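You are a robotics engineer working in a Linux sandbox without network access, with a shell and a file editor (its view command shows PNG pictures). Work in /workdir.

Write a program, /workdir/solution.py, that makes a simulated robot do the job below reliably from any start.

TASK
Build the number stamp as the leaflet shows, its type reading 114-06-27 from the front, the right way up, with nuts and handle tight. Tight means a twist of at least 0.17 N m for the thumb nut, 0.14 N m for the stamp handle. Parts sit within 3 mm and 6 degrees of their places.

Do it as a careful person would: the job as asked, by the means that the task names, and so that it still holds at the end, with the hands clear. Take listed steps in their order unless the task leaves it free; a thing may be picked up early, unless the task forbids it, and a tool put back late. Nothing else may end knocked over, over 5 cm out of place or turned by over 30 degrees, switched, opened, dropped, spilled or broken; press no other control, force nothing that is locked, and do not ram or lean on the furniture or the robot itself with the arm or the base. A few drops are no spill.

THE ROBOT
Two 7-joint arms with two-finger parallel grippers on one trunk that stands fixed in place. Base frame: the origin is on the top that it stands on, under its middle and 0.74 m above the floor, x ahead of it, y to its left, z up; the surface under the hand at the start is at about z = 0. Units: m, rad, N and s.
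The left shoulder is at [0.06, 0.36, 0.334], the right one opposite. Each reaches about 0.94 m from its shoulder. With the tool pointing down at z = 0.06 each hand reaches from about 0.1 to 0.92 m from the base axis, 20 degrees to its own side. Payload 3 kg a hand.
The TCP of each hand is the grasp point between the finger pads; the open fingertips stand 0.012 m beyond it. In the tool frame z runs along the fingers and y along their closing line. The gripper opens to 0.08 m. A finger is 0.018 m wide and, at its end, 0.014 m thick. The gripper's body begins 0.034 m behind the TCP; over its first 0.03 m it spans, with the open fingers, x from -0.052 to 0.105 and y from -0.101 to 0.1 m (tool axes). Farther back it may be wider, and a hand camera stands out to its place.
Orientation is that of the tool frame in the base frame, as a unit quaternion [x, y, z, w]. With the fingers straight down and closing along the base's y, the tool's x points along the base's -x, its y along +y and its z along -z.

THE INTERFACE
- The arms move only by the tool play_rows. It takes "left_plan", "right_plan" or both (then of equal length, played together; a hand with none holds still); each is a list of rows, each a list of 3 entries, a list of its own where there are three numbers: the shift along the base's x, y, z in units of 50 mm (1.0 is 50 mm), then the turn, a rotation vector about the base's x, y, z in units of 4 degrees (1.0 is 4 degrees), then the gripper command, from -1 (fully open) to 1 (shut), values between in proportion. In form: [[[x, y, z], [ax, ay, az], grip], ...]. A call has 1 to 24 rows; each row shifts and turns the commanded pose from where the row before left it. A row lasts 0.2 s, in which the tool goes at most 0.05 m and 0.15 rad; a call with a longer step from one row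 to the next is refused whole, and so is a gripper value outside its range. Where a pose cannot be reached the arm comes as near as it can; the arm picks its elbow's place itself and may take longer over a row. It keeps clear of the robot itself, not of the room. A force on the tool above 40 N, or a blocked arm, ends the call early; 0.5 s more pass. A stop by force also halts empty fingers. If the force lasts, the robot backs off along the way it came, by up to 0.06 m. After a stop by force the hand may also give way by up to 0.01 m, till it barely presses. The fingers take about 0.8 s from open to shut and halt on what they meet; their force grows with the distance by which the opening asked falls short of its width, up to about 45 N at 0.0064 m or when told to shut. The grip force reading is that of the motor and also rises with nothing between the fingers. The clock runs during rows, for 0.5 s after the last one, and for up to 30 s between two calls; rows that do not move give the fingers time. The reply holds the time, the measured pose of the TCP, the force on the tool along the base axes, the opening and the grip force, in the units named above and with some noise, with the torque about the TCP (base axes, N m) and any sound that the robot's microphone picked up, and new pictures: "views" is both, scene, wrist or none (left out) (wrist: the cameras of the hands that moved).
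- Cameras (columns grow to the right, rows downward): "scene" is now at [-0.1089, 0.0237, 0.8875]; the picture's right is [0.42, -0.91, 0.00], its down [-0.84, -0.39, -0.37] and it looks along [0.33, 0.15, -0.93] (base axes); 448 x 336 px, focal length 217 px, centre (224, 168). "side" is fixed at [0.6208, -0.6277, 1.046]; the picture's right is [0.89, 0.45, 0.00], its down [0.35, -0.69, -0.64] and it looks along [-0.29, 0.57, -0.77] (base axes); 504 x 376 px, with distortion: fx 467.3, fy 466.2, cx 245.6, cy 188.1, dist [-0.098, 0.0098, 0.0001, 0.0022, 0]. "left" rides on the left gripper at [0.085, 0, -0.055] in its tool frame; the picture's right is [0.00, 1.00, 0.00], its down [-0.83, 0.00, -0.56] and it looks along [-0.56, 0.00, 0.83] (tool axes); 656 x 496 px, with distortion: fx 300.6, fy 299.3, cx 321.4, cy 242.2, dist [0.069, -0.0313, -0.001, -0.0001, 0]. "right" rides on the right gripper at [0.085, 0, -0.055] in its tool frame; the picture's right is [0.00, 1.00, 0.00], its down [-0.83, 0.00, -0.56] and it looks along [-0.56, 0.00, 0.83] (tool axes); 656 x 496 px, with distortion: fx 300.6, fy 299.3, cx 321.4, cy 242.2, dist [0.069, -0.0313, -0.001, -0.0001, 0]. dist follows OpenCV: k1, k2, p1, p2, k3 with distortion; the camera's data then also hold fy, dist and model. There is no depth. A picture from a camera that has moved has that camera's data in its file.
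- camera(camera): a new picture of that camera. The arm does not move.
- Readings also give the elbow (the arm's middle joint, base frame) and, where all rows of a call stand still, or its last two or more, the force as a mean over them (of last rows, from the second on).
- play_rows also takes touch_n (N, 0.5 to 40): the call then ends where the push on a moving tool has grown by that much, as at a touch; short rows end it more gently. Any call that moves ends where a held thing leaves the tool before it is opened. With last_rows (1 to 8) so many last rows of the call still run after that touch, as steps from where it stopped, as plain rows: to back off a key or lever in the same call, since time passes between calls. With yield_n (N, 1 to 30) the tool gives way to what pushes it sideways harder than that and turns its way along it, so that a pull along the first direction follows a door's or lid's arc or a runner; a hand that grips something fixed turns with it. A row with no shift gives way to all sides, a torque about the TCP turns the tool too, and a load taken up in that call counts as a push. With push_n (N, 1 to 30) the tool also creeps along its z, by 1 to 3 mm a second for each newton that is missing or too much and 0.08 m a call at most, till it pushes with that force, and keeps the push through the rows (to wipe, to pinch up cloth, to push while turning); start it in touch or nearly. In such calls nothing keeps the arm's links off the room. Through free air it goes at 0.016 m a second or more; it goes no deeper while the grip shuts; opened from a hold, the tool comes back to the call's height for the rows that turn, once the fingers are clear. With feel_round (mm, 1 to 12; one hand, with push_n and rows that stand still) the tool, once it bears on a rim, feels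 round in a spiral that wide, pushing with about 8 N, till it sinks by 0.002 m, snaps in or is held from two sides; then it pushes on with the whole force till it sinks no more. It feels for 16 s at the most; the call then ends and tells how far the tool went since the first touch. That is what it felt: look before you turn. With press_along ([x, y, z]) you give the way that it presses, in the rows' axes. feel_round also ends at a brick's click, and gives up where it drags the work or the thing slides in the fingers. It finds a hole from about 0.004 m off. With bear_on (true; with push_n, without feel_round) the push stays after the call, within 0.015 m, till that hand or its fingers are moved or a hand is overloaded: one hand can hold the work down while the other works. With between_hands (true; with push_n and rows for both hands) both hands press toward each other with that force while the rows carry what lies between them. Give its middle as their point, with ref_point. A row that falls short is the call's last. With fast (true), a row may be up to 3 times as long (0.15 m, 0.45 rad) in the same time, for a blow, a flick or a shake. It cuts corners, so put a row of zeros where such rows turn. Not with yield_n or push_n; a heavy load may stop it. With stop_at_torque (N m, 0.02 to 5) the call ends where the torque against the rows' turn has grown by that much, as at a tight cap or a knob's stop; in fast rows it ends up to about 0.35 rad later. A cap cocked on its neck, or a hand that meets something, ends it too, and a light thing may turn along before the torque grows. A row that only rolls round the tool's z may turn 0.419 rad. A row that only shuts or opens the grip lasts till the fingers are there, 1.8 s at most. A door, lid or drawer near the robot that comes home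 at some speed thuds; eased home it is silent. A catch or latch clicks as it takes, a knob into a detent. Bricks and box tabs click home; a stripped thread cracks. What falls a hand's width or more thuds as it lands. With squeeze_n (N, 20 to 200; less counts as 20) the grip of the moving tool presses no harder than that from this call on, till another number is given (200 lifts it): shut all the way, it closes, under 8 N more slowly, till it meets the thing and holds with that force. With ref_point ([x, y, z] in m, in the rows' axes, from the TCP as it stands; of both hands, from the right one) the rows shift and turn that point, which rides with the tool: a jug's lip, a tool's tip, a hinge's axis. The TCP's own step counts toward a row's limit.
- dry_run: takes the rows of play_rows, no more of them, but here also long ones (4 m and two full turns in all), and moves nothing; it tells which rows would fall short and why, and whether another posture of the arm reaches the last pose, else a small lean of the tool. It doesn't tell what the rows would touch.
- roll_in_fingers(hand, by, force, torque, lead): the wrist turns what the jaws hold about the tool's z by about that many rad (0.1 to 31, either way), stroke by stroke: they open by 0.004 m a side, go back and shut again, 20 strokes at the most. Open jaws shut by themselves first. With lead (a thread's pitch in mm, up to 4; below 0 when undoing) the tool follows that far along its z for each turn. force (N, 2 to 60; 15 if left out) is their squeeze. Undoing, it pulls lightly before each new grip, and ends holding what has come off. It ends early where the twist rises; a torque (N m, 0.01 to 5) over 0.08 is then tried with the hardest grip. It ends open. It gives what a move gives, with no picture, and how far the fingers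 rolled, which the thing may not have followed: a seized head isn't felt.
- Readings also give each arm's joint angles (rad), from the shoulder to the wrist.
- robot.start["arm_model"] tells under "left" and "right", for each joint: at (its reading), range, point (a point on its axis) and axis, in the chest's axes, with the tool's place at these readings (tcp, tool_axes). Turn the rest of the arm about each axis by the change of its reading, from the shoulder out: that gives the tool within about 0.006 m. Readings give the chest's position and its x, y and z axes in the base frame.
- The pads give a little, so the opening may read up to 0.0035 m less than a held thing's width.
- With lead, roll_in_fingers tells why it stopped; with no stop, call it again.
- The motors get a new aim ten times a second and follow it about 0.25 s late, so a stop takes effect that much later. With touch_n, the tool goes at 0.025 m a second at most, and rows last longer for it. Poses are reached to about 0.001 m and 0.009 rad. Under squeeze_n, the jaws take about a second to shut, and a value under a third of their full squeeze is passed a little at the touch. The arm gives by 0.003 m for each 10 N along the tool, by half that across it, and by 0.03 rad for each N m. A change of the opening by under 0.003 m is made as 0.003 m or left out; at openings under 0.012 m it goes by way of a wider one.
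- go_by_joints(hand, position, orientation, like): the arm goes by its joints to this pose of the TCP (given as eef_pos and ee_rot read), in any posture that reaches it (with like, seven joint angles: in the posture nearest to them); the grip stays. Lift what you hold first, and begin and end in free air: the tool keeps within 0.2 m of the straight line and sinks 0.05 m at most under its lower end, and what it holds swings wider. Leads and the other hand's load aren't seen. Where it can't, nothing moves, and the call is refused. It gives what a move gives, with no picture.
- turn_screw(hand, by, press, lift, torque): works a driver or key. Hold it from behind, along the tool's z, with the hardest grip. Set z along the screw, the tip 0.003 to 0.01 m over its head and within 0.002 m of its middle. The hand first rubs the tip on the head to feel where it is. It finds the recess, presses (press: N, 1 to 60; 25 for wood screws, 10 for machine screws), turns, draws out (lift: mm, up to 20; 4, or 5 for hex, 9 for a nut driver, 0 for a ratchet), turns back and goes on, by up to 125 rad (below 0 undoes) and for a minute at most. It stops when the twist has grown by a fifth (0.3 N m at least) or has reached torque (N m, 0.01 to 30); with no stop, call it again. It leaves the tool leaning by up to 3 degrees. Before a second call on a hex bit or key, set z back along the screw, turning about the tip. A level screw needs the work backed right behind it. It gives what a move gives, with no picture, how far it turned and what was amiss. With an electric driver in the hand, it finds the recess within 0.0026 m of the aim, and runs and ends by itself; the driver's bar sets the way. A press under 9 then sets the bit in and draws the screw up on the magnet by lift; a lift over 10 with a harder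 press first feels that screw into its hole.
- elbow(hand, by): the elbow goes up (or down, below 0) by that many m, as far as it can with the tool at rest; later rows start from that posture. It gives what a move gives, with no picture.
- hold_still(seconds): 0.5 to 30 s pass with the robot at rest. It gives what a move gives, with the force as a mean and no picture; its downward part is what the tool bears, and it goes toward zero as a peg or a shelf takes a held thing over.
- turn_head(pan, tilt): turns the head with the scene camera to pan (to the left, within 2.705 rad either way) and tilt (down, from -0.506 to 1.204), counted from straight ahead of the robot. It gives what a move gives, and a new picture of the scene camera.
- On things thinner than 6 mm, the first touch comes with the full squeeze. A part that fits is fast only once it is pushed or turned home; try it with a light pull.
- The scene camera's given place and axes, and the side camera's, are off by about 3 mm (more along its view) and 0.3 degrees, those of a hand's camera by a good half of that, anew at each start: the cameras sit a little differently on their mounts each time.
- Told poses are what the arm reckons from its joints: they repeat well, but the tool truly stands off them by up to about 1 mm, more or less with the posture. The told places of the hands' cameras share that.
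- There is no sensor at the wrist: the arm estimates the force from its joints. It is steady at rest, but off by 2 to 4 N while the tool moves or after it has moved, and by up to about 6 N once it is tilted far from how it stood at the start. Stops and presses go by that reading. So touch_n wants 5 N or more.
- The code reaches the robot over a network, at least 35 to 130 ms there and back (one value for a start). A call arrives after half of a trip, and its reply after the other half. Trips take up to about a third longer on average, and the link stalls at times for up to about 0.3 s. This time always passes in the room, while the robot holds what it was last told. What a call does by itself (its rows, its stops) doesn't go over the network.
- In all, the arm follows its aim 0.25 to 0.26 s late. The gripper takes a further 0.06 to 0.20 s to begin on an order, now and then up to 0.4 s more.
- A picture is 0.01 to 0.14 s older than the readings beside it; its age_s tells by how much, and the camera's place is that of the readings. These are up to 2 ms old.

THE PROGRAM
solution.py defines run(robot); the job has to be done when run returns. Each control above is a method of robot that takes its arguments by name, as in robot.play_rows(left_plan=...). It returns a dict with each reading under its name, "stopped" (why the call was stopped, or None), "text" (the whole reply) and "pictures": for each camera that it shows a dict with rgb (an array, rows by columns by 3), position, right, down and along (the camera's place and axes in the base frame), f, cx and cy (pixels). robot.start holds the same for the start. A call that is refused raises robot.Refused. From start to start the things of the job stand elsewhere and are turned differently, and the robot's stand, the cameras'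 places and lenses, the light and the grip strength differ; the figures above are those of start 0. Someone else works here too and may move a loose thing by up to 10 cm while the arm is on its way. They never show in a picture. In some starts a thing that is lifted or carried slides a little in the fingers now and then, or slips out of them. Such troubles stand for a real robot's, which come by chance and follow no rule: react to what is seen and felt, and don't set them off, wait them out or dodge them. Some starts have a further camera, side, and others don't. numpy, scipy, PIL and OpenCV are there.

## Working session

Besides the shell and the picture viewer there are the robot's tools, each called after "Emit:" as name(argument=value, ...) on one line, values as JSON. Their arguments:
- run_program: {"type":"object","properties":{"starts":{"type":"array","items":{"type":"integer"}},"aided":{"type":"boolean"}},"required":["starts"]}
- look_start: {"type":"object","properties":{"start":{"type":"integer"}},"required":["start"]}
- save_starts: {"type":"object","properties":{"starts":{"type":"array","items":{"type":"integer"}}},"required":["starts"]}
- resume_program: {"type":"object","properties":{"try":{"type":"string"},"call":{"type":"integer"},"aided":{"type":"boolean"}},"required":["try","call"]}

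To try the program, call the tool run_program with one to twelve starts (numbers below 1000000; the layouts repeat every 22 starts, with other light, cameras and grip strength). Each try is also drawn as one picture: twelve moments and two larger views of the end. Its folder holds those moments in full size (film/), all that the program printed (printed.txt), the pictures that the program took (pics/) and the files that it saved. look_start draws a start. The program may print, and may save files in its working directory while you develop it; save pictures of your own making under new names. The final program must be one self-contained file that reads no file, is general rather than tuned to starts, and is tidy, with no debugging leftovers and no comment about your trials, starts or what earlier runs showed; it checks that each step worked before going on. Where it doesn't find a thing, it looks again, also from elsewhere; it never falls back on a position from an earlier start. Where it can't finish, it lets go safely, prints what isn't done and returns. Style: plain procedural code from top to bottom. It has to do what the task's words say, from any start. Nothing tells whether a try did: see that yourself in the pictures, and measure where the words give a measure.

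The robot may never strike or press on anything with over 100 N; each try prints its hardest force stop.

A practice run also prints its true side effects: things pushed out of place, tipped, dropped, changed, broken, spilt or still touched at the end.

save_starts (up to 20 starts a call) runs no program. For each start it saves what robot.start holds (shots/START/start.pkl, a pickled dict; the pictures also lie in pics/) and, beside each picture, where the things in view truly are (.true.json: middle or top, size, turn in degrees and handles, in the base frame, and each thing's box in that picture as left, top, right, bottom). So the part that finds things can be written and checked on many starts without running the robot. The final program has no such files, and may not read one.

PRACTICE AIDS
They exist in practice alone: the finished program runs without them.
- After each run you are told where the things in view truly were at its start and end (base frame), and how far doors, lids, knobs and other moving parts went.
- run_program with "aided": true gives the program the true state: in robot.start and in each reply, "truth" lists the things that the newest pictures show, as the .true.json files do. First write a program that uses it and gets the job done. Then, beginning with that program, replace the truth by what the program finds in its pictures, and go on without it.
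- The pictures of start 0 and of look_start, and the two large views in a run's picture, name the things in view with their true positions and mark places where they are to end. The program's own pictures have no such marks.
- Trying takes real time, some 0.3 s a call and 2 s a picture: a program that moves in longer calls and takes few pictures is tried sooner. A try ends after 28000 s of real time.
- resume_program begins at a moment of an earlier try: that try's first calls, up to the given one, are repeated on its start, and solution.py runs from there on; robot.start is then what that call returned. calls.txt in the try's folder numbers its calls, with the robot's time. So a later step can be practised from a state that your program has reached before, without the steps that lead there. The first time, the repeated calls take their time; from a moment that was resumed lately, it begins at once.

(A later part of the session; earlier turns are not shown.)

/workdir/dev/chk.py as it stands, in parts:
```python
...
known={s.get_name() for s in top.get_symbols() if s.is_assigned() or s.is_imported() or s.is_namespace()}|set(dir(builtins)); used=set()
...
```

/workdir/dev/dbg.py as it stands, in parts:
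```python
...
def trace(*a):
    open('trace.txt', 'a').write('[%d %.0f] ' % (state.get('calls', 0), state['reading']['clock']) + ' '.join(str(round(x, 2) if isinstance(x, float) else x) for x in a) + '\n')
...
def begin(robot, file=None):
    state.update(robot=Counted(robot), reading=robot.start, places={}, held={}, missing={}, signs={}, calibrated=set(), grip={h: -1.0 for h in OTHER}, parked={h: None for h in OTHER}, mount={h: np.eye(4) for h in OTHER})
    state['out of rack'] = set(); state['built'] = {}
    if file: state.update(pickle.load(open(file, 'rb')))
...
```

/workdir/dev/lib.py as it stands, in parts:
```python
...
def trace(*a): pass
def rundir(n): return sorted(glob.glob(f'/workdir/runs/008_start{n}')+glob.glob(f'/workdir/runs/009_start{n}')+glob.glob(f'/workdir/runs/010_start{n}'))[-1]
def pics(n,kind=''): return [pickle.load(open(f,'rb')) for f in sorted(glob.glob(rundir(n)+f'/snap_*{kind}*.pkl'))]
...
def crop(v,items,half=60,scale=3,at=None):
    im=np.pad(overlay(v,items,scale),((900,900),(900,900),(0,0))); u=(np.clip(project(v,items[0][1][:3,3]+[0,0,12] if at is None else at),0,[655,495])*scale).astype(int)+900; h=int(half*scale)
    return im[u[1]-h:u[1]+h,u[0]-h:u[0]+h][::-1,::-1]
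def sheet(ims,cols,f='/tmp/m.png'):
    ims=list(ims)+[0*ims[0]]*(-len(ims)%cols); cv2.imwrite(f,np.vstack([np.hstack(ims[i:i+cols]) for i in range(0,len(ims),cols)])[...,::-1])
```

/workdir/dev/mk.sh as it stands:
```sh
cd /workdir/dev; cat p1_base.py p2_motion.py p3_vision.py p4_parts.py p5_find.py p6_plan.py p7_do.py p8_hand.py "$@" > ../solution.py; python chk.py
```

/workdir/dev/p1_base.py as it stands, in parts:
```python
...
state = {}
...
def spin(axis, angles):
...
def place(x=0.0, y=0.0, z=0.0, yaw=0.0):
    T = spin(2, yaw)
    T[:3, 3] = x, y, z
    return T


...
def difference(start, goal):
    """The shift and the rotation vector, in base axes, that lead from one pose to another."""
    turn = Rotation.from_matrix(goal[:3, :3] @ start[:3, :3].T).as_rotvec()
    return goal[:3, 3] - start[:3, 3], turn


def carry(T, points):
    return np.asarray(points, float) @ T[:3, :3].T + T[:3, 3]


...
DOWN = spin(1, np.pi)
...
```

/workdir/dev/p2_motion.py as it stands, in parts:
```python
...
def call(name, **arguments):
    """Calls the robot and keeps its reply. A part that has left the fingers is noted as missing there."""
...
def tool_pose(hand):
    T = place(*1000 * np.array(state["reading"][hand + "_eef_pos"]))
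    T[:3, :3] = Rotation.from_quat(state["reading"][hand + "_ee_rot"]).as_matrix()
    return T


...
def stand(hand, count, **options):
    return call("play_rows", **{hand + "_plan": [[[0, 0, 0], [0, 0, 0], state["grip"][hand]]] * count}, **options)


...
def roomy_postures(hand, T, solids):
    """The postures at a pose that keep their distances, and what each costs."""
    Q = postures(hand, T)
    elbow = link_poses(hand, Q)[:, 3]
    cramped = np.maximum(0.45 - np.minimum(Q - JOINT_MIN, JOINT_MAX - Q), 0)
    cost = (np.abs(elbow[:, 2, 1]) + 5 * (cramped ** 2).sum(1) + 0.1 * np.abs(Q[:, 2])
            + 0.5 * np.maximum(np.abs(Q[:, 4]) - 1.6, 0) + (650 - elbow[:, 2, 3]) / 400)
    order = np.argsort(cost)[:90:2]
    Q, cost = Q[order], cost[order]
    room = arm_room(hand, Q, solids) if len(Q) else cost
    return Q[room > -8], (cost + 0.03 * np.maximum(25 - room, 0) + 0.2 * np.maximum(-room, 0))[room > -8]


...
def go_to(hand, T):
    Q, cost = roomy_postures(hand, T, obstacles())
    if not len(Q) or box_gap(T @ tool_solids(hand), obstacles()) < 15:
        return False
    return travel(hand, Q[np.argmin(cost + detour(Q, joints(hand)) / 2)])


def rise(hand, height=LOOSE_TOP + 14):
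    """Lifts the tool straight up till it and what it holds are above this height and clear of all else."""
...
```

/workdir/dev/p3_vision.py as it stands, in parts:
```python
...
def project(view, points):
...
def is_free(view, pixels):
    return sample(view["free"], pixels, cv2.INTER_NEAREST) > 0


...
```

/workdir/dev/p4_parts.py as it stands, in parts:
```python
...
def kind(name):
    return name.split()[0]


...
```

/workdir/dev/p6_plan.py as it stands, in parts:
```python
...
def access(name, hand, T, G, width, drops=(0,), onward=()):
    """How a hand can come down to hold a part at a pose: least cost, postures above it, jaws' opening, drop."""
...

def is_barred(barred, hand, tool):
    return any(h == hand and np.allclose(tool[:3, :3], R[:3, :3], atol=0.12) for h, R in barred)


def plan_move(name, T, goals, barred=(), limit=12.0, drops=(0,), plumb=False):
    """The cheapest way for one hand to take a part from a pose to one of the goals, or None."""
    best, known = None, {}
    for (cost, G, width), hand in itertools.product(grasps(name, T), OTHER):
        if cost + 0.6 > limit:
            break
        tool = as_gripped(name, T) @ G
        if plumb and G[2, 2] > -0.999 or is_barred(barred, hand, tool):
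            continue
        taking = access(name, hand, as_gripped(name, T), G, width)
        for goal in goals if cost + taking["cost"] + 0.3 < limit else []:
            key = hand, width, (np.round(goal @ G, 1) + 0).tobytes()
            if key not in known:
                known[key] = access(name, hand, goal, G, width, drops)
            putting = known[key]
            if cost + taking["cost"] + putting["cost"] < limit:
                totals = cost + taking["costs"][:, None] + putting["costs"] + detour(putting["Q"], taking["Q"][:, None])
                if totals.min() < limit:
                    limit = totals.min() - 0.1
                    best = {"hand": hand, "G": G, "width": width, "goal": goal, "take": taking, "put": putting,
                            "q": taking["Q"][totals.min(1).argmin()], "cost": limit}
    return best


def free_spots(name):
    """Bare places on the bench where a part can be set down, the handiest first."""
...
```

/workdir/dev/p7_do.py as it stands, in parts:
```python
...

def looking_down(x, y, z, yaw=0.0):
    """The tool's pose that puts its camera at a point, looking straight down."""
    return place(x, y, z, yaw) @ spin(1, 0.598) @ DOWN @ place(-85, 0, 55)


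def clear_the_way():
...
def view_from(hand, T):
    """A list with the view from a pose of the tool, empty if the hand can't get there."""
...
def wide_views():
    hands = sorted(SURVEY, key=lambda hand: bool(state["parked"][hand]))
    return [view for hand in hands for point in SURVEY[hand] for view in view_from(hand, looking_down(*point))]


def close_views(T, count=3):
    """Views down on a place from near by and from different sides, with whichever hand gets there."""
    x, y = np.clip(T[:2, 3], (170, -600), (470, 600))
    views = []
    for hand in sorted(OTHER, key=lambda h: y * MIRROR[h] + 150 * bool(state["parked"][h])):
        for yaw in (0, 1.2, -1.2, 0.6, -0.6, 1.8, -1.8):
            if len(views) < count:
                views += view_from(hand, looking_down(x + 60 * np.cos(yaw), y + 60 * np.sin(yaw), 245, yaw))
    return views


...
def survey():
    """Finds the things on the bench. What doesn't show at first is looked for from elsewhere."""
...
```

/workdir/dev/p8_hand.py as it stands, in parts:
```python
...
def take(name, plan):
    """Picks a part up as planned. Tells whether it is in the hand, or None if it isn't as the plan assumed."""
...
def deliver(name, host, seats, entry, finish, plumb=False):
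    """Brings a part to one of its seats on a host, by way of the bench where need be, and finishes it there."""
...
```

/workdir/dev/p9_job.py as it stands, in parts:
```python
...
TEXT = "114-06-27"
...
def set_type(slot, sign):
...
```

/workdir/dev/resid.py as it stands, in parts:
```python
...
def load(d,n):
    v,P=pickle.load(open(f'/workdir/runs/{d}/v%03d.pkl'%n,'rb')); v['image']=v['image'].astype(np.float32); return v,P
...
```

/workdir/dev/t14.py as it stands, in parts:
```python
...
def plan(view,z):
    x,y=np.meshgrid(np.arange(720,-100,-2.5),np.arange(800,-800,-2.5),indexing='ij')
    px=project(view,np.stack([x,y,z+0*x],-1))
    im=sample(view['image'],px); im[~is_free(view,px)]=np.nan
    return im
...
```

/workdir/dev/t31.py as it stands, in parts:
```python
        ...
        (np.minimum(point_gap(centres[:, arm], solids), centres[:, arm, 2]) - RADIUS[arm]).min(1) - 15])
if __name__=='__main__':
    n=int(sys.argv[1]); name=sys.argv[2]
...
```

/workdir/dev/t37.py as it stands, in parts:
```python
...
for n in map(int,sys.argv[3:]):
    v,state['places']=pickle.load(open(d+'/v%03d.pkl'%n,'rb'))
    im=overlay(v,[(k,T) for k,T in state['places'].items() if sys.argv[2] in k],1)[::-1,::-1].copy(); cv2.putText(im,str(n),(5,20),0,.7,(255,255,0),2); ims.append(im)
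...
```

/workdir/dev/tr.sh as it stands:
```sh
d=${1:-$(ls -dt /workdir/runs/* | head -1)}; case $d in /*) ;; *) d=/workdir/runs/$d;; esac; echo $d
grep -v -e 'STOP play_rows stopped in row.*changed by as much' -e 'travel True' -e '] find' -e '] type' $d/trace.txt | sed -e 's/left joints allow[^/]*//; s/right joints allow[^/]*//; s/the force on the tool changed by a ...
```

```bash
cd /workdir/dev && python - <<'E'
def sub(f, a, b):
    s=open(f).read(); assert a in s, (f,a); open(f,'w').write(s.replace(a,b))
sub('p2_motion.py','0.2 * np.maximum(-room, 0))','0.15 * np.maximum(6 - room, 0))')
sub('p6_plan.py','''def is_barred(barred, hand, tool):
    return any(h == hand and np.allclose(tool[:3, :3], R[:3, :3], atol=0.12) for h, R in barred)
''','''def is_barred(barred, hand, tool):
    """Whether this hand has failed at about this pose before."""
    return any(norm(shift) < 20 and norm(turn) < 0.4 for h, T in barred if h == hand for shift, turn in [difference(T, tool)])


def rolled(tool):
    """The poses that a wrist has to pass for a useful stroke."""
    return [tool @ spin(2, angle) for angle in (0.6, 0, -0.6)]
''')
sub('p6_plan.py','''            if key not in known:
                known[key] = access(name, hand, goal, G, width, drops)
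            putting = known[key]
''','''            if key not in known:
                known[key] = access(name, hand, goal, G, width, drops, rolled(goal @ G) * plumb)
                known[key]["cost"] += np.inf if is_barred(barred, hand, goal @ G) else 0
            putting = known[key]
''')
sub('p7_do.py','''def looking_down(x, y, z, yaw=0.0):
    """The tool's pose that puts its camera at a point, looking straight down."""
    return place(x, y, z, yaw) @ spin(1, 0.598) @ DOWN @ place(-85, 0, 55)
''','''def looking_at(x, y, distance, yaw=0.0, slant=0.0):
    """The tool's pose that points its camera at a place on the bench."""
    return place(x, y, 0, yaw) @ spin(1, -slant) @ place(z=distance) @ spin(1, 0.598) @ DOWN @ place(-85, 0, 55)
''')
sub('p7_do.py','looking_down(*point)','looking_at(*point)')
sub('p7_do.py','''        for yaw in (0, 1.2, -1.2, 0.6, -0.6, 1.8, -1.8):
            if len(views) < count:
                views += view_from(hand, looking_down(x + 60 * np.cos(yaw), y + 60 * np.sin(yaw), 245, yaw))
''','''        for yaw in np.radians([0, 120, -120, 60, -60, 180]):
            if len(views) < count:
                views += view_from(hand, looking_at(x, y, 225, yaw, 0.42))
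''')
E
cat > x11.py <<'E'

def run(robot):
    begin(robot); P = state['places']; state['tries'] = 4; clear_the_way(); survey()
    rng = np.random.default_rng(int(abs(P['frame'][0, 3] * 1000)))
    assert deliver('frame', 'jig', [place(z=17)], 7, leave)
    for slot, sign in enumerate(TEXT[:3]): set_type(slot, sign)
    names = [n for n in state['signs'] if n not in state['built']] + ['nut 1', 'nut 2', 'handle']
    for k, name in enumerate(names):
        T = P[name]; plan = plan_move(name, T, [s @ spin(2, a) for s in free_spots(name)[:3] for a in (0, np.pi)])
        if not plan or not take(name, plan): continue
        hand = plan['hand']; G = plan['G']; where = ['rack', 'bench', 'frame'][k % 3] if kind(name) == 'type' else ['bench', 'frame'][rng.integers(2)]
        for _ in range(8):
            goal = {'rack': place(*rng.normal(0, 25, 2), 0) @ T, 'bench': free_spots(name)[rng.integers(3)], 'frame': P['frame'] @ place(rng.uniform(-20, 80), rng.normal(0, 8))}[where].copy()
            goal[2, 3] = rng.uniform(65, 120); goal = goal @ spin(2, rng.normal(0, 0.4)) @ spin(rng.integers(2), rng.normal(0, 0.25))
            if go_to(hand, goal @ G): break
        if hand not in state['held']: continue
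        v = list(rng.normal(0, 0.25, 2)) + [0]; g = 1 - (plan['width'] + 6) / 40
        before = tool_pose(hand) @ G; state['held'].pop(hand)
        call('play_rows', **{hand + '_plan': [[v, [0, 0, 0], 1]] + [[v, [0, 0, 0], g]] * 3}); state['grip'][hand] = g
        stand(hand, 8); rise(hand)
        views = close_views(before)
        trace('DROP', name, where, before[:3, 3].round(), [v['n'] for v in views])
        pickle.dump((name, where, before, [v['n'] for v in views], state['bench']), open('drops.pkl', 'ab'))
    views = wide_views(); pickle.dump((None, None, None, [v['n'] for v in views], state['bench']), open('drops.pkl', 'ab'))
E
sh mk.sh p9_job.py dbg.py x11.py
```

```text
(no output)
```

Emit:
run_program(starts=[2,13,19], aided=true)

```text
start 2: the program ran to its end; ended at 770 s after 503 calls; force stops 0; side effects: none; picture: runs/030_start2/film.png
truly, at the start (base frame, m): stamp frame middle [0.142, -0.084, 0.023], turned -106.0 degrees; number type middle [0.268, 0.413, 0.023], turned -89.0 degrees; number type middle [0.324, 0.368, 0.023], turned -89.0 degrees; number type middle [0.213, 0.32, 0.023], turned -89.0 degrees; dash type middle [0.323, 0.46, 0.023], turned -89.0 degrees; number type middle [0.211, 0.458, 0.023], turned -89.0 degrees; number type middle [0.269, 0.321, 0.023], turned -89.0 degrees; dash type middle [0.213, 0.366, 0.023], turned -89.0 degrees; number type middle [0.324, 0.414, 0.023], turned -89.0 degrees; number type middle [0.267, 0.459, 0.023], turned -89.0 degrees; stamp cover middle [0.294, -0.071, 0.02], turned -102.0 degrees; thumb nut middle [0.399, -0.074, 0.008], turned -82.0 degrees; thumb nut middle [0.489, -0.128, 0.008], turned -87.0 degrees; stamp handle middle [0.248, -0.327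, 0.018], turned 42.0 degrees; stamp leaflet middle [0.559, 0.206, 0.133], turned -100.0 degrees; spare type middle [0.268, 0.367, 0.023], turned -89.0 degrees
truly, at the end (base frame, m): stamp frame middle [0.238, 0.1, 0.04], turned -90.0 degrees; number type middle [0.245, 0.172, 0.033], turned -89.0 degrees; number type middle [0.245, 0.155, 0.033], turned -90.0 degrees; number type middle [0.245, 0.136, 0.033], turned -90.0 degrees; dash type middle [0.406, 0.532, 0.007], turned 7.0 degrees; number type middle [0.1, 0.498, 0.007], turned 40.0 degrees; number type middle [0.295, 0.038, 0.025], turned -116.0 degrees; dash type middle [0.209, 0.366, 0.024], turned -89.0 degrees; number type middle [0.461, -0.14, 0.007], turned 80.0 degrees; number type middle [0.232, 0.342, 0.034], turned 99.0 degrees; stamp cover middle [0.294, -0.07, 0.02], turned -104.0 degrees; thumb nut middle [0.403, 0.168, 0.008], turned 103.0 degrees; thumb nut middle [0.373, 0.128, 0.008], turned 28.0 degrees; stamp handle middle [0.348, 0.043, 0.013], turned 57.0 degrees; cover rest middle [0.289, -0.121, 0.006], turned -85.0 degrees; spare type middle [0.342, 0.08, 0.018], turned -66.0 degrees

start 13: the program ran to its end; ended at 642 s after 436 calls; force stops 0; side effects: none; picture: runs/030_start13/film.png
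truly, at the start (base frame, m): stamp frame middle [0.32, -0.519, 0.023], turned -179.0 degrees; number type middle [0.347, 0.094, 0.023], turned -71.0 degrees; number type middle [0.415, 0.068, 0.023], turned -71.0 degrees; number type middle [0.323, -0.011, 0.023], turned -71.0 degrees; dash type middle [0.385, 0.155, 0.023], turned -71.0 degrees; number type middle [0.279, 0.119, 0.023], turned -71.0 degrees; number type middle [0.376, 0.007, 0.023], turned -71.0 degrees; dash type middle [0.309, 0.032, 0.023], turned -71.0 degrees; number type middle [0.4, 0.112, 0.023], turned -71.0 degrees; number type middle [0.332, 0.137, 0.023], turned -71.0 degrees; stamp cover middle [0.43, -0.313, 0.008], turned -97.0 degrees; thumb nut middle [0.298, -0.251, 0.008], turned 76.0 degrees; thumb nut middle [0.366, -0.272, 0.008], turned -54.0 degrees; stamp handle middle [0.36, -0.394, 0.018], turned -62.0 degrees; spare type middle [0.429, 0.025, 0.023], turned -71.0 degrees; spare type middle [0.362, 0.05, 0.023], turned -71.0 degrees
truly, at the end (base frame, m): stamp frame middle [0.238, -0.1, 0.04], turned -90.0 degrees; number type middle [0.246, -0.027, 0.033], turned -90.0 degrees; number type middle [0.246, -0.045, 0.033], turned -90.0 degrees; number type middle [0.246, -0.063, 0.033], turned -91.0 degrees; dash type middle [0.412, 0.239, 0.01], turned -19.0 degrees; number type middle [0.22, 0.178, 0.01], turned 44.0 degrees; number type middle [0.308, -0.108, 0.007], turned 21.0 degrees; dash type middle [0.199, -0.185, 0.007], turned 90.0 degrees; number type middle [0.388, -0.07, 0.007], turned -7.0 degrees; number type middle [0.337, 0.139, 0.025], turned -71.0 degrees; stamp cover middle [0.43, -0.313, 0.008], turned -97.0 degrees; thumb nut middle [0.257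, -0.119, 0.04], turned -38.0 degrees; thumb nut middle [0.366, -0.215, 0.012], turned 126.0 degrees; stamp handle middle [0.421, -0.023, 0.018], turned 83.0 degrees; type rack middle [0.354, 0.072, 0.008], turned -71.0 degrees; spare type middle [0.457, -0.038, 0.018], turned -75.0 degrees

start 19: the program ran to its end; ended at 713 s after 462 calls; force stops 0; side effects: none; picture: runs/030_start19/film.png
truly, at the start (base frame, m): stamp frame middle [0.132, -0.176, 0.023], turned 95.0 degrees; number type middle [0.267, 0.316, 0.023], turned -103.0 degrees; number type middle [0.311, 0.259, 0.023], turned -103.0 degrees; number type middle [0.191, 0.239, 0.023], turned -103.0 degrees; dash type middle [0.332, 0.348, 0.023], turned -103.0 degrees; number type middle [0.223, 0.374, 0.023], turned -103.0 degrees; number type middle [0.246, 0.227, 0.023], turned -103.0 degrees; dash type middle [0.202, 0.284, 0.023], turned -103.0 degrees; number type middle [0.321, 0.304, 0.023], turned -103.0 degrees; number type middle [0.277, 0.361, 0.023], turned -103.0 degrees; stamp cover middle [0.233, -0.267, 0.02], turned 83.0 degrees; thumb nut middle [0.43, -0.15, 0.008], turned 138.0 degrees; thumb nut middle [0.327, -0.177, 0.008], turned 130.0 degrees; stamp handle middle [0.446, -0.232, 0.018], turned -31.0 degrees; stamp leaflet middle [0.586, -0.111, 0.133], turned -92.0 degrees; type rack middle [0.262, 0.294, 0.008], turned -103.0 degrees
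truly, at the end (base frame, m): stamp frame middle [0.238, 0.0, 0.04], turned -90.0 degrees; number type middle [0.245, 0.073, 0.033], turned -90.0 degrees; number type middle [0.244, 0.055, 0.033], turned -90.0 degrees; number type middle [0.244, 0.037, 0.033], turned -90.0 degrees; dash type middle [0.332, 0.344, 0.026], turned 157.0 degrees; number type middle [0.195, 0.41, 0.007], turned -136.0 degrees; number type middle [0.368, -0.001, 0.01], turned -62.0 degrees; dash type middle [0.182, -0.118, 0.007], turned 154.0 degrees; number type middle [0.417, 0.002, 0.007], turned -88.0 degrees; number type middle [0.311, 0.43, 0.007], turned -50.0 degrees; stamp cover middle [0.233, -0.267, 0.02], turned 83.0 degrees; thumb nut middle [0.372, 0.027, 0.008], turned 87.0 degrees; thumb nut middle [0.326, -0.2, 0.012], turned -159.0 degrees; stamp handle middle [0.172, -0.019, 0.013], turned -175.0 degrees; type rack middle [0.262, 0.295, 0.008], turned -104.0 degrees; spare type middle [0.213, 0.331, 0.023], turned -104.0 degrees
```

```bash
cd /workdir/dev && cat > dl.py <<'E'
from lib import *
def loadv(d,n):
    v,P=pickle.load(open(d+'/v%03d.pkl'%n,'rb')); v['image']=v['image'].astype(np.float32); v.pop('tints',None); return v,P
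def drops(runs=('030_start2','030_start13','030_start19')):
    out=[]
    for r in runs:
        d='/workdir/runs/'+r; f=open(d+'/drops.pkl','rb'); L=[]
        while True:
            try: L.append(pickle.load(f))
            except EOFError: break
        wide=L[-1][3]; taken=[]
        allt=[t for n in wide for t in loadv(d,n)[0]['truth']]
        for name,where,before,ns,bench in L[:-1]:
            v0=loadv(d,ns[0]-1)[0]['truth']; P=loadv(d,ns[0])[1]
            cand=[t for n in ns for t in loadv(d,n)[0]['truth'] if kind(name) in t['name'] and 'rack' not in t['name']]+[t for t in allt if kind(name) in t['name'] and 'rack' not in t['name']]
            known=[carry(T,[0,0,18 if kind(k)=='type' else 7.5]) for k,T in P.items() if kind(k)==kind(name)]+taken
            cand=[t for t in cand if all(norm(np.array(t['centre'])*1000-c)>6 for c in known)]
            t=min(cand,key=lambda t:norm(np.array(t['centre'])[:2]*1000-before[:2,3])); c=np.array(t['centre'])*1000; taken.append(c)
            out.append(dict(d=d,name=name,where=where,before=before,ns=ns,bench=bench,t=t,c=c,wide=wide))
    return out
if __name__=='__main__':
    D=drops(); pickle.dump(D,open('/tmp/drops.pkl','wb')); ims=[]
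    for i,e in enumerate(D):
        print(i,e['name'],e['where'],'moved %.0f'%norm(e['c'][:2]-e['before'][:2,3]),e['c'],e['t']['tilt'],len(e['ns']))
        vs=[loadv(e['d'],n)[0] for n in e['ns']]; v=max(vs,key=lambda v:is_free(v,project(v,e['c'][None]))[0]*1000-norm(v['eye'][:3,3]-e['c']))
        im=crop(v,[],45,2,at=e['c']).copy(); cv2.putText(im,str(i),(3,16),0,.55,(255,255,0),2); ims.append(im)
    sheet(ims,7)
E
python dl.py
```

```text
Traceback (most recent call last):
  File "/workdir/dev/dl.py", line 22, in <module>
    D=drops(); pickle.dump(D,open('/tmp/drops.pkl','wb')); ims=[]
  File "/workdir/dev/dl.py", line 14, in drops
    v0=loadv(d,ns[0]-1)[0]['truth']; P=loadv(d,ns[0])[1]
               ~~^^^
IndexError: list index out of range
```

View /tmp/m.png

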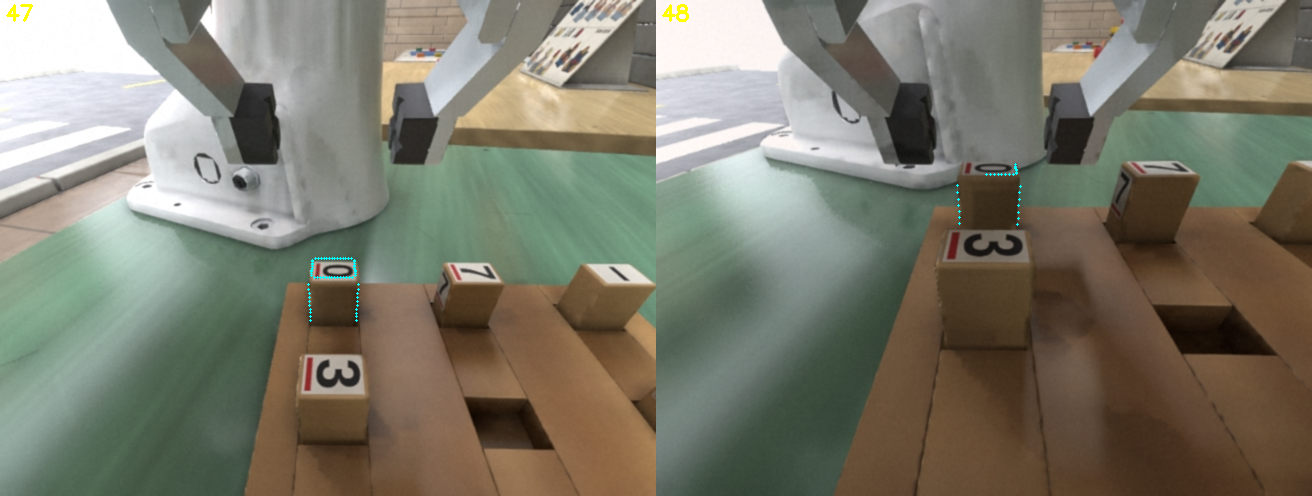

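```bash
cd /workdir/dev && for r in 030_start2 030_start13 030_start19; do sh tr.sh $r | grep -e DROP -e 'no route' -e STOP | cut -c1-130; done; sed -i "s/            v0=loadv(d,ns\[0\]-1)\[0\]\['truth'\]; P=loadv(d,ns\[0\])\[1\]/            ns=ns or wide; P=loadv(d,ns[0])[1]/" dl.py; python dl.py
```

```text
[53 75] STOP play_rows stopped in row 5 (left hand): the held thing left the tool; the commanded pose is now the measured one
[217 318] DROP type 0 rack [220. 434. 71.] [57, 58, 59]
[243 361] DROP type 1 bench [375. 200. 116.] [63, 64, 65]
[274 417] DROP type 4 rack [260. 438. 109.] [70, 71, 72]
[298 460] DROP type 6 bench [357. 115. 107.] [76, 77, 78]
[321 504] DROP type 7 frame [251. 44. 119.] [82, 83, 84]
[343 543] DROP type 8 rack [312. 479. 91.] [88, 89, 90]
[368 586] DROP type 9 bench [396. -156. 97.] [94, 95, 96]
[391 620] DROP type 11 frame [231. 74. 116.] [100, 101, 102]
[414 664] DROP nut 1 bench [359. 120. 88.] [106, 107, 108]
[439 711] DROP nut 2 frame [262. 117. 98.] [112, 113, 114]
[463 751] DROP handle bench [401. -60. 86.] [118, 119, 120]
[158 213] DROP type 0 rack [289. 66. 73.] [46, 47, 48]
[179 243] DROP type 1 bench [360. -101. 96.] [52, 53, 54]
[206 289] DROP type 2 frame [238. -180. 92.] [58, 59, 60]
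[229 326] DROP type 4 rack [323. 117. 98.] [64, 65, 66]
[251 359] DROP type 6 bench [420. -60. 80.] [70, 71, 72]
[274 391] DROP type 7 frame [261. -87. 70.] [76, 77, 78]
[297 428] DROP type 8 rack [367. 207. 73.] [82, 83, 84]
[319 459] DROP type 9 bench [360. -99. 119.] [88, 89, 90]
[344 502] DROP type 11 frame [240. -169. 79.] [94, 95, 96]
[370 543] DROP nut 1 bench [381. -100. 91.] [100, 101, 102]
[395 586] DROP nut 2 frame [256. -118. 109.] [106, 107, 108]
[416 620] DROP handle bench [381. -95. 78.] [112, 113, 114]
[55 81] STOP play_rows stopped in row 5 (left hand): the held thing left the tool; the commanded pose is now the measured one
[195 284] DROP type 0 rack [183. 354. 105.] []
[227 334] DROP type 2 frame [230. -37. 81.] [60, 61, 62]
[252 374] DROP type 4 rack [290. 338. 81.] [66, 67, 68]
[278 424] DROP type 6 bench [379. 85. 113.] [72, 73, 74]
[301 461] DROP type 7 frame [246. -22. 115.] [78, 79, 80]
[323 496] DROP type 8 rack [329. 387. 76.] [84, 85, 86]
[349 541] DROP type 9 bench [380. -0. 78.] [90, 91, 92]
[371 575] DROP type 11 frame [245. -15. 76.] [96, 97, 98]
[395 614] DROP nut 1 bench [361. 0. 106.] [102, 103, 104]
[416 650] DROP nut 2 frame [251. -16. 106.] [108, 109, 110]
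[440 692] DROP handle frame [236. -50. 111.] [114, 115, 116]
0 type 0 rack moved 93 [232. 342.  34.] 180 3
1 type 1 bench moved 26 [394. 218.   7.] 90 3
2 type 4 rack moved 88 [209. 366.  24.] 21 3
3 type 6 bench moved 38 [342.  80.  18.] 180 3
4 type 7 frame moved 45 [295.  38.  25.] 42 3
5 type 8 rack moved 107 [406. 532.   7.] 90 3
6 type 9 bench moved 67 [ 461. -140.    7.] 90 3
7 type 11 frame moved 177 [394. 144.   7.] 90 3
8 nut 1 bench moved 16 [373. 128.   8.] 180 3
9 nut 2 frame moved 150 [403. 168.   8.] 180 3
10 handle bench moved 115 [348.  43.  13.] 75 3
11 type 0 rack moved 132 [220. 178.  10.] 90 3
12 type 1 bench moved 41 [388. -70.   7.] 90 3
13 type 2 frame moved 39 [ 199. -185.    7.] 90 3
14 type 4 rack moved 26 [337. 139.  25.] 69 3
15 type 6 bench moved 28 [411. -87.  10.] 90 3
16 type 7 frame moved 52 [ 308. -108.    7.] 90 3
17 type 8 rack moved 56 [412. 239.  10.] 90 3
18 type 9 bench moved 70 [ 311. -150.    7.] 90 3
19 type 11 frame moved 254 [457. -38.  18.] 0 3
20 nut 1 bench moved 116 [ 366. -215.   12.] 90 3
21 nut 2 frame moved 1 [ 257. -119.   40.] 0 3
22 handle bench moved 82 [421. -23.  18.] 180 3
23 type 0 rack moved 38 [213. 331.  23.] 0 7
24 type 2 frame moved 77 [307. -32.  10.] 90 3
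25 type 4 rack moved 95 [311. 430.   7.] 90 3
26 type 6 bench moved 87 [368.  -1.  10.] 90 3
27 type 7 frame moved 110 [ 186. -114.    7.] 90 3
28 type 8 rack moved 43 [332. 344.  26.] 78 3
29 type 9 bench moved 37 [417.   2.   7.] 90 3
30 type 11 frame moved 216 [461. -16.   7.] 90 3
31 nut 1 bench moved 29 [372.  27.   8.] 0 3
32 nut 2 frame moved 198 [ 326. -200.   12.] 90 3
33 handle frame moved 72 [172. -19.  13.] 75 3
```

View /tmp/m.png

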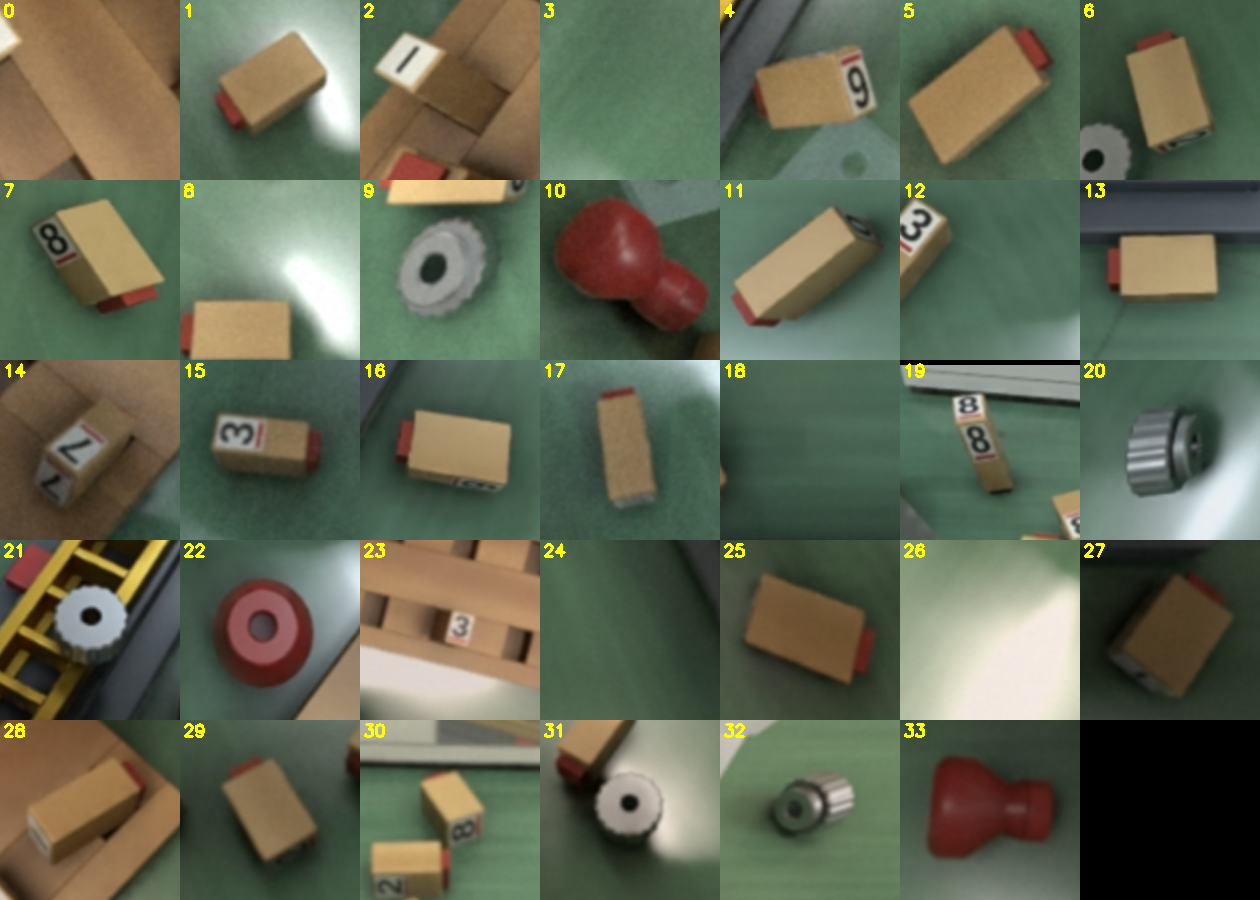

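```bash
cd /workdir/dev && for r in 030_start2 030_start19; do sh tr.sh $r | grep -v -e colour -e refused | sed -n '4,20p' | cut -c1-190; sed -n '47,56p' ../runs/$r/calls.txt | tr '\n' ';'; echo; done; cat > t38.py <<'E'
from lib import *
ims=[]
for r,ns in (('030_start2',(19,20,21)),('030_start19',(19,20,21))):
  for n in ns:
    v,state['places']=pickle.load(open(f'/workdir/runs/{r}/v%03d.pkl'%n,'rb'))
    print(r,n,v['tool'][:3,3].round(1),v['gap'],[(t['centre'],t['tilt']) for t in v['truth'] if 'frame' in t['name']])
    im=cv2.resize(v['image'][::-1,::-1],None,fx=.7,fy=.7); cv2.putText(im,str(n),(5,20),0,.7,(255,255,0),2); ims.append(im)
sheet(ims,3)
E
python t38.py
```

```text
[39 57] ===== frame None direct left 1.25 [-1. 0. 0. 25. 0. 1. 0. 0. -0. 0. -1. 19.5] 48 48 [149.01 -86.16 0.]
[49 72] at grasp [0.03 0.64 0.3] [-0.09 -0.07 -0.25]
[53 75] STOP play_rows stopped in row 5 (left hand): the held thing left the tool; the commanded pose is now the measured one
[53 76] LOST frame 0.0 [141.6 -110.5 80.2]
[63 94] ===== frame None direct left 1.19 [-1. 0. 0. 25. 0. 1. 0. 0. -0. 0. -1. 19.5] 48 48 [148.62 -87.4 0.]
[76 114] at grasp [0.17 -0.69 -0.7] [0.07 -0.09 0.09]
[86 124] down [245.7 73.4 43.] F [0.6 -0.1 -3.6] M [-0.12, -0.06, 0.03] open 32.0 grip 29.2 | / stopped in row 3 (left hand): TOUCH
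[86 124] err [0.5 0.08 7.68] [-0.08 -0.23 0.19]
[92 129] down [245.2 72.6 36.8] F [0.5 0.6 -3.8] M [-0.18, 0.07, 0.16] open 32.0 grip 28.9 | / stopped in row 6 (left hand): TOUCH
[92 129] err [0.01 -0.72 1.44] [0.2 -0.12 0.23]
[95 132] seated frame True [-0.18 -0.33 0.31] [-0.06 -0.13 0.19] 0.93
[95 132] ===== type 5 1 direct left 2.6 [-0.98 0. 0.17 0. 0. 1. 0. 0. -0.17 0. -0.98 31.38] 36 36 [267.71 413.51 5.]
[102 143] at grasp [-0.03 -0.04 0.02] [0.18 0.19 0.22]
[113 156] down [245. 171.7 46.3] F [0.8 0.3 2.5] M [-0.01, -0.06, 0.08] open 19.6 grip 28.9 | / stopped in row 11 (left hand): TOUCH
[113 156] err [-0.35 -0.03 -0.35] [-0.07 0.18 0.14]
[116 158] seated type 5 True [-0.46 0.14 0.04] [-0.68 0.15 0.49] 0.97
[116 158] ===== type 10 1 direct right 1.82 [1. -0. -0. 0. -0. -1. 0. 0. -0. 0. -1. 30.] 36 30 [324.53 368.57 5.]
47 70.0 s camera;48 71.3 s play_rows;49 72.3 s play_rows;50 73.7 s play_rows;51 74.9 s play_rows;52 75.0 s camera;53 76.5 s play_rows;54 79.0 s go_by_joints;55 81.2 s go_by_joints;56 82.7 s go_by_joints;
[41 60] ===== frame None direct left 1.37 [0.98 -0. -0.17 0. -0. -1. 0. 0. -0.17 0. -0.98 20.88] 48 48 [125.13 -177. 0.]
[51 78] at grasp [-0.3 -0.07 0.02] [-0.07 0.1 0.15]
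[55 81] STOP play_rows stopped in row 5 (left hand): the held thing left the tool; the commanded pose is now the measured one
[55 83] LOST frame 0.0 [124.7 -177.4 86.]
[66 106] ===== frame None direct left 1.05 [-1. 0. 0. 25. 0. 1. 0. 0. -0. 0. -1. 19.5] 48 48 [141.06 -163.58 0.]
[79 129] at grasp [-0.66 0.88 -0.2] [-0.08 -0.24 0.18]
[89 142] down [246. -25.4 36.8] F [-1. -1.6 -4.5] M [0.07, -0.12, 0.07] open 31.9 grip 33.5 | / stopped in row 6 (left hand): TOUCH
[89 142] err [0.21 -0.14 0.81] [-0.27 -0.21 0.21]
[92 145] seated frame True [0.5 -0.43 0.02] [-0.04 -0.22 0.28] 0.96
[92 145] ===== type 5 1 direct left 2.7 [-0.98 0. 0.17 0. 0. 1. 0. 0. -0.17 0. -0.98 31.38] 36 36 [267.46 316.54 5.]
[99 155] at grasp [-0.24 -0.03 -0.28] [0.04 0.2 -0.29]
[106 163] slid? 0.67 0.79 [-0.93 -0.25 -0.09] 1.62
[108 165] HELD 34 type 5 true-believed [-1. -1.4 0.4] true in tool [1.4 -0.6 13.] tilt 1 believed 0.3 met 0.6
[110 169] down [244.9 72.7 46.] F [-0.1 -1.7 -0.6] M [0.02, 0.14, 0.03] open 20.0 grip 34.2 | / stopped in row 12 (left hand): TOUCH
[110 169] err [-0.24 0.65 -0.03] [0.07 0.28 -0.06]
[113 171] seated type 5 True [-0.99 0.33 -0.18] [-0.8 0.11 0.09] 0.77
[113 171] ===== type 10 1 direct right 1.02 [1. -0. -0. 0. -0. -1. 0. 0. -0. 0. -1. 30.] 36 30 [310.39 258.87 5.]
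47 74.1 s camera;48 76.2 s play_rows;49 76.2 s camera;50 77.5 s play_rows;51 78.5 s play_rows;52 79.8 s play_rows;53 81.0 s play_rows;54 81.1 s camera;55 82.8 s play_rows;56 85.7 s go_by_joints;
030_start2 19 [ 141.6 -110.4   19.9] 32.0 [([0.142, -0.084, 0.023], 0)]
030_start2 20 [152.3 -87.4 136.1] 79.60000000000001 [([0.142, -0.086, 0.023], 0)]
030_start2 21 [ 178.5 -102.5  135.7] 79.60000000000001 [([0.142, -0.086, 0.023], 0)]
030_start19 19 [ 125.1 -177.5   21.1] 31.9 [([0.131, -0.176, 0.023], 0)]
030_start19 20 [ 151.9 -177.4  135.8] 80.0 [([0.148, -0.164, 0.023], 0)]
030_start19 21 [ 179.3 -192.4  136.2] 80.0 [([0.148, -0.164, 0.023], 0)]
```

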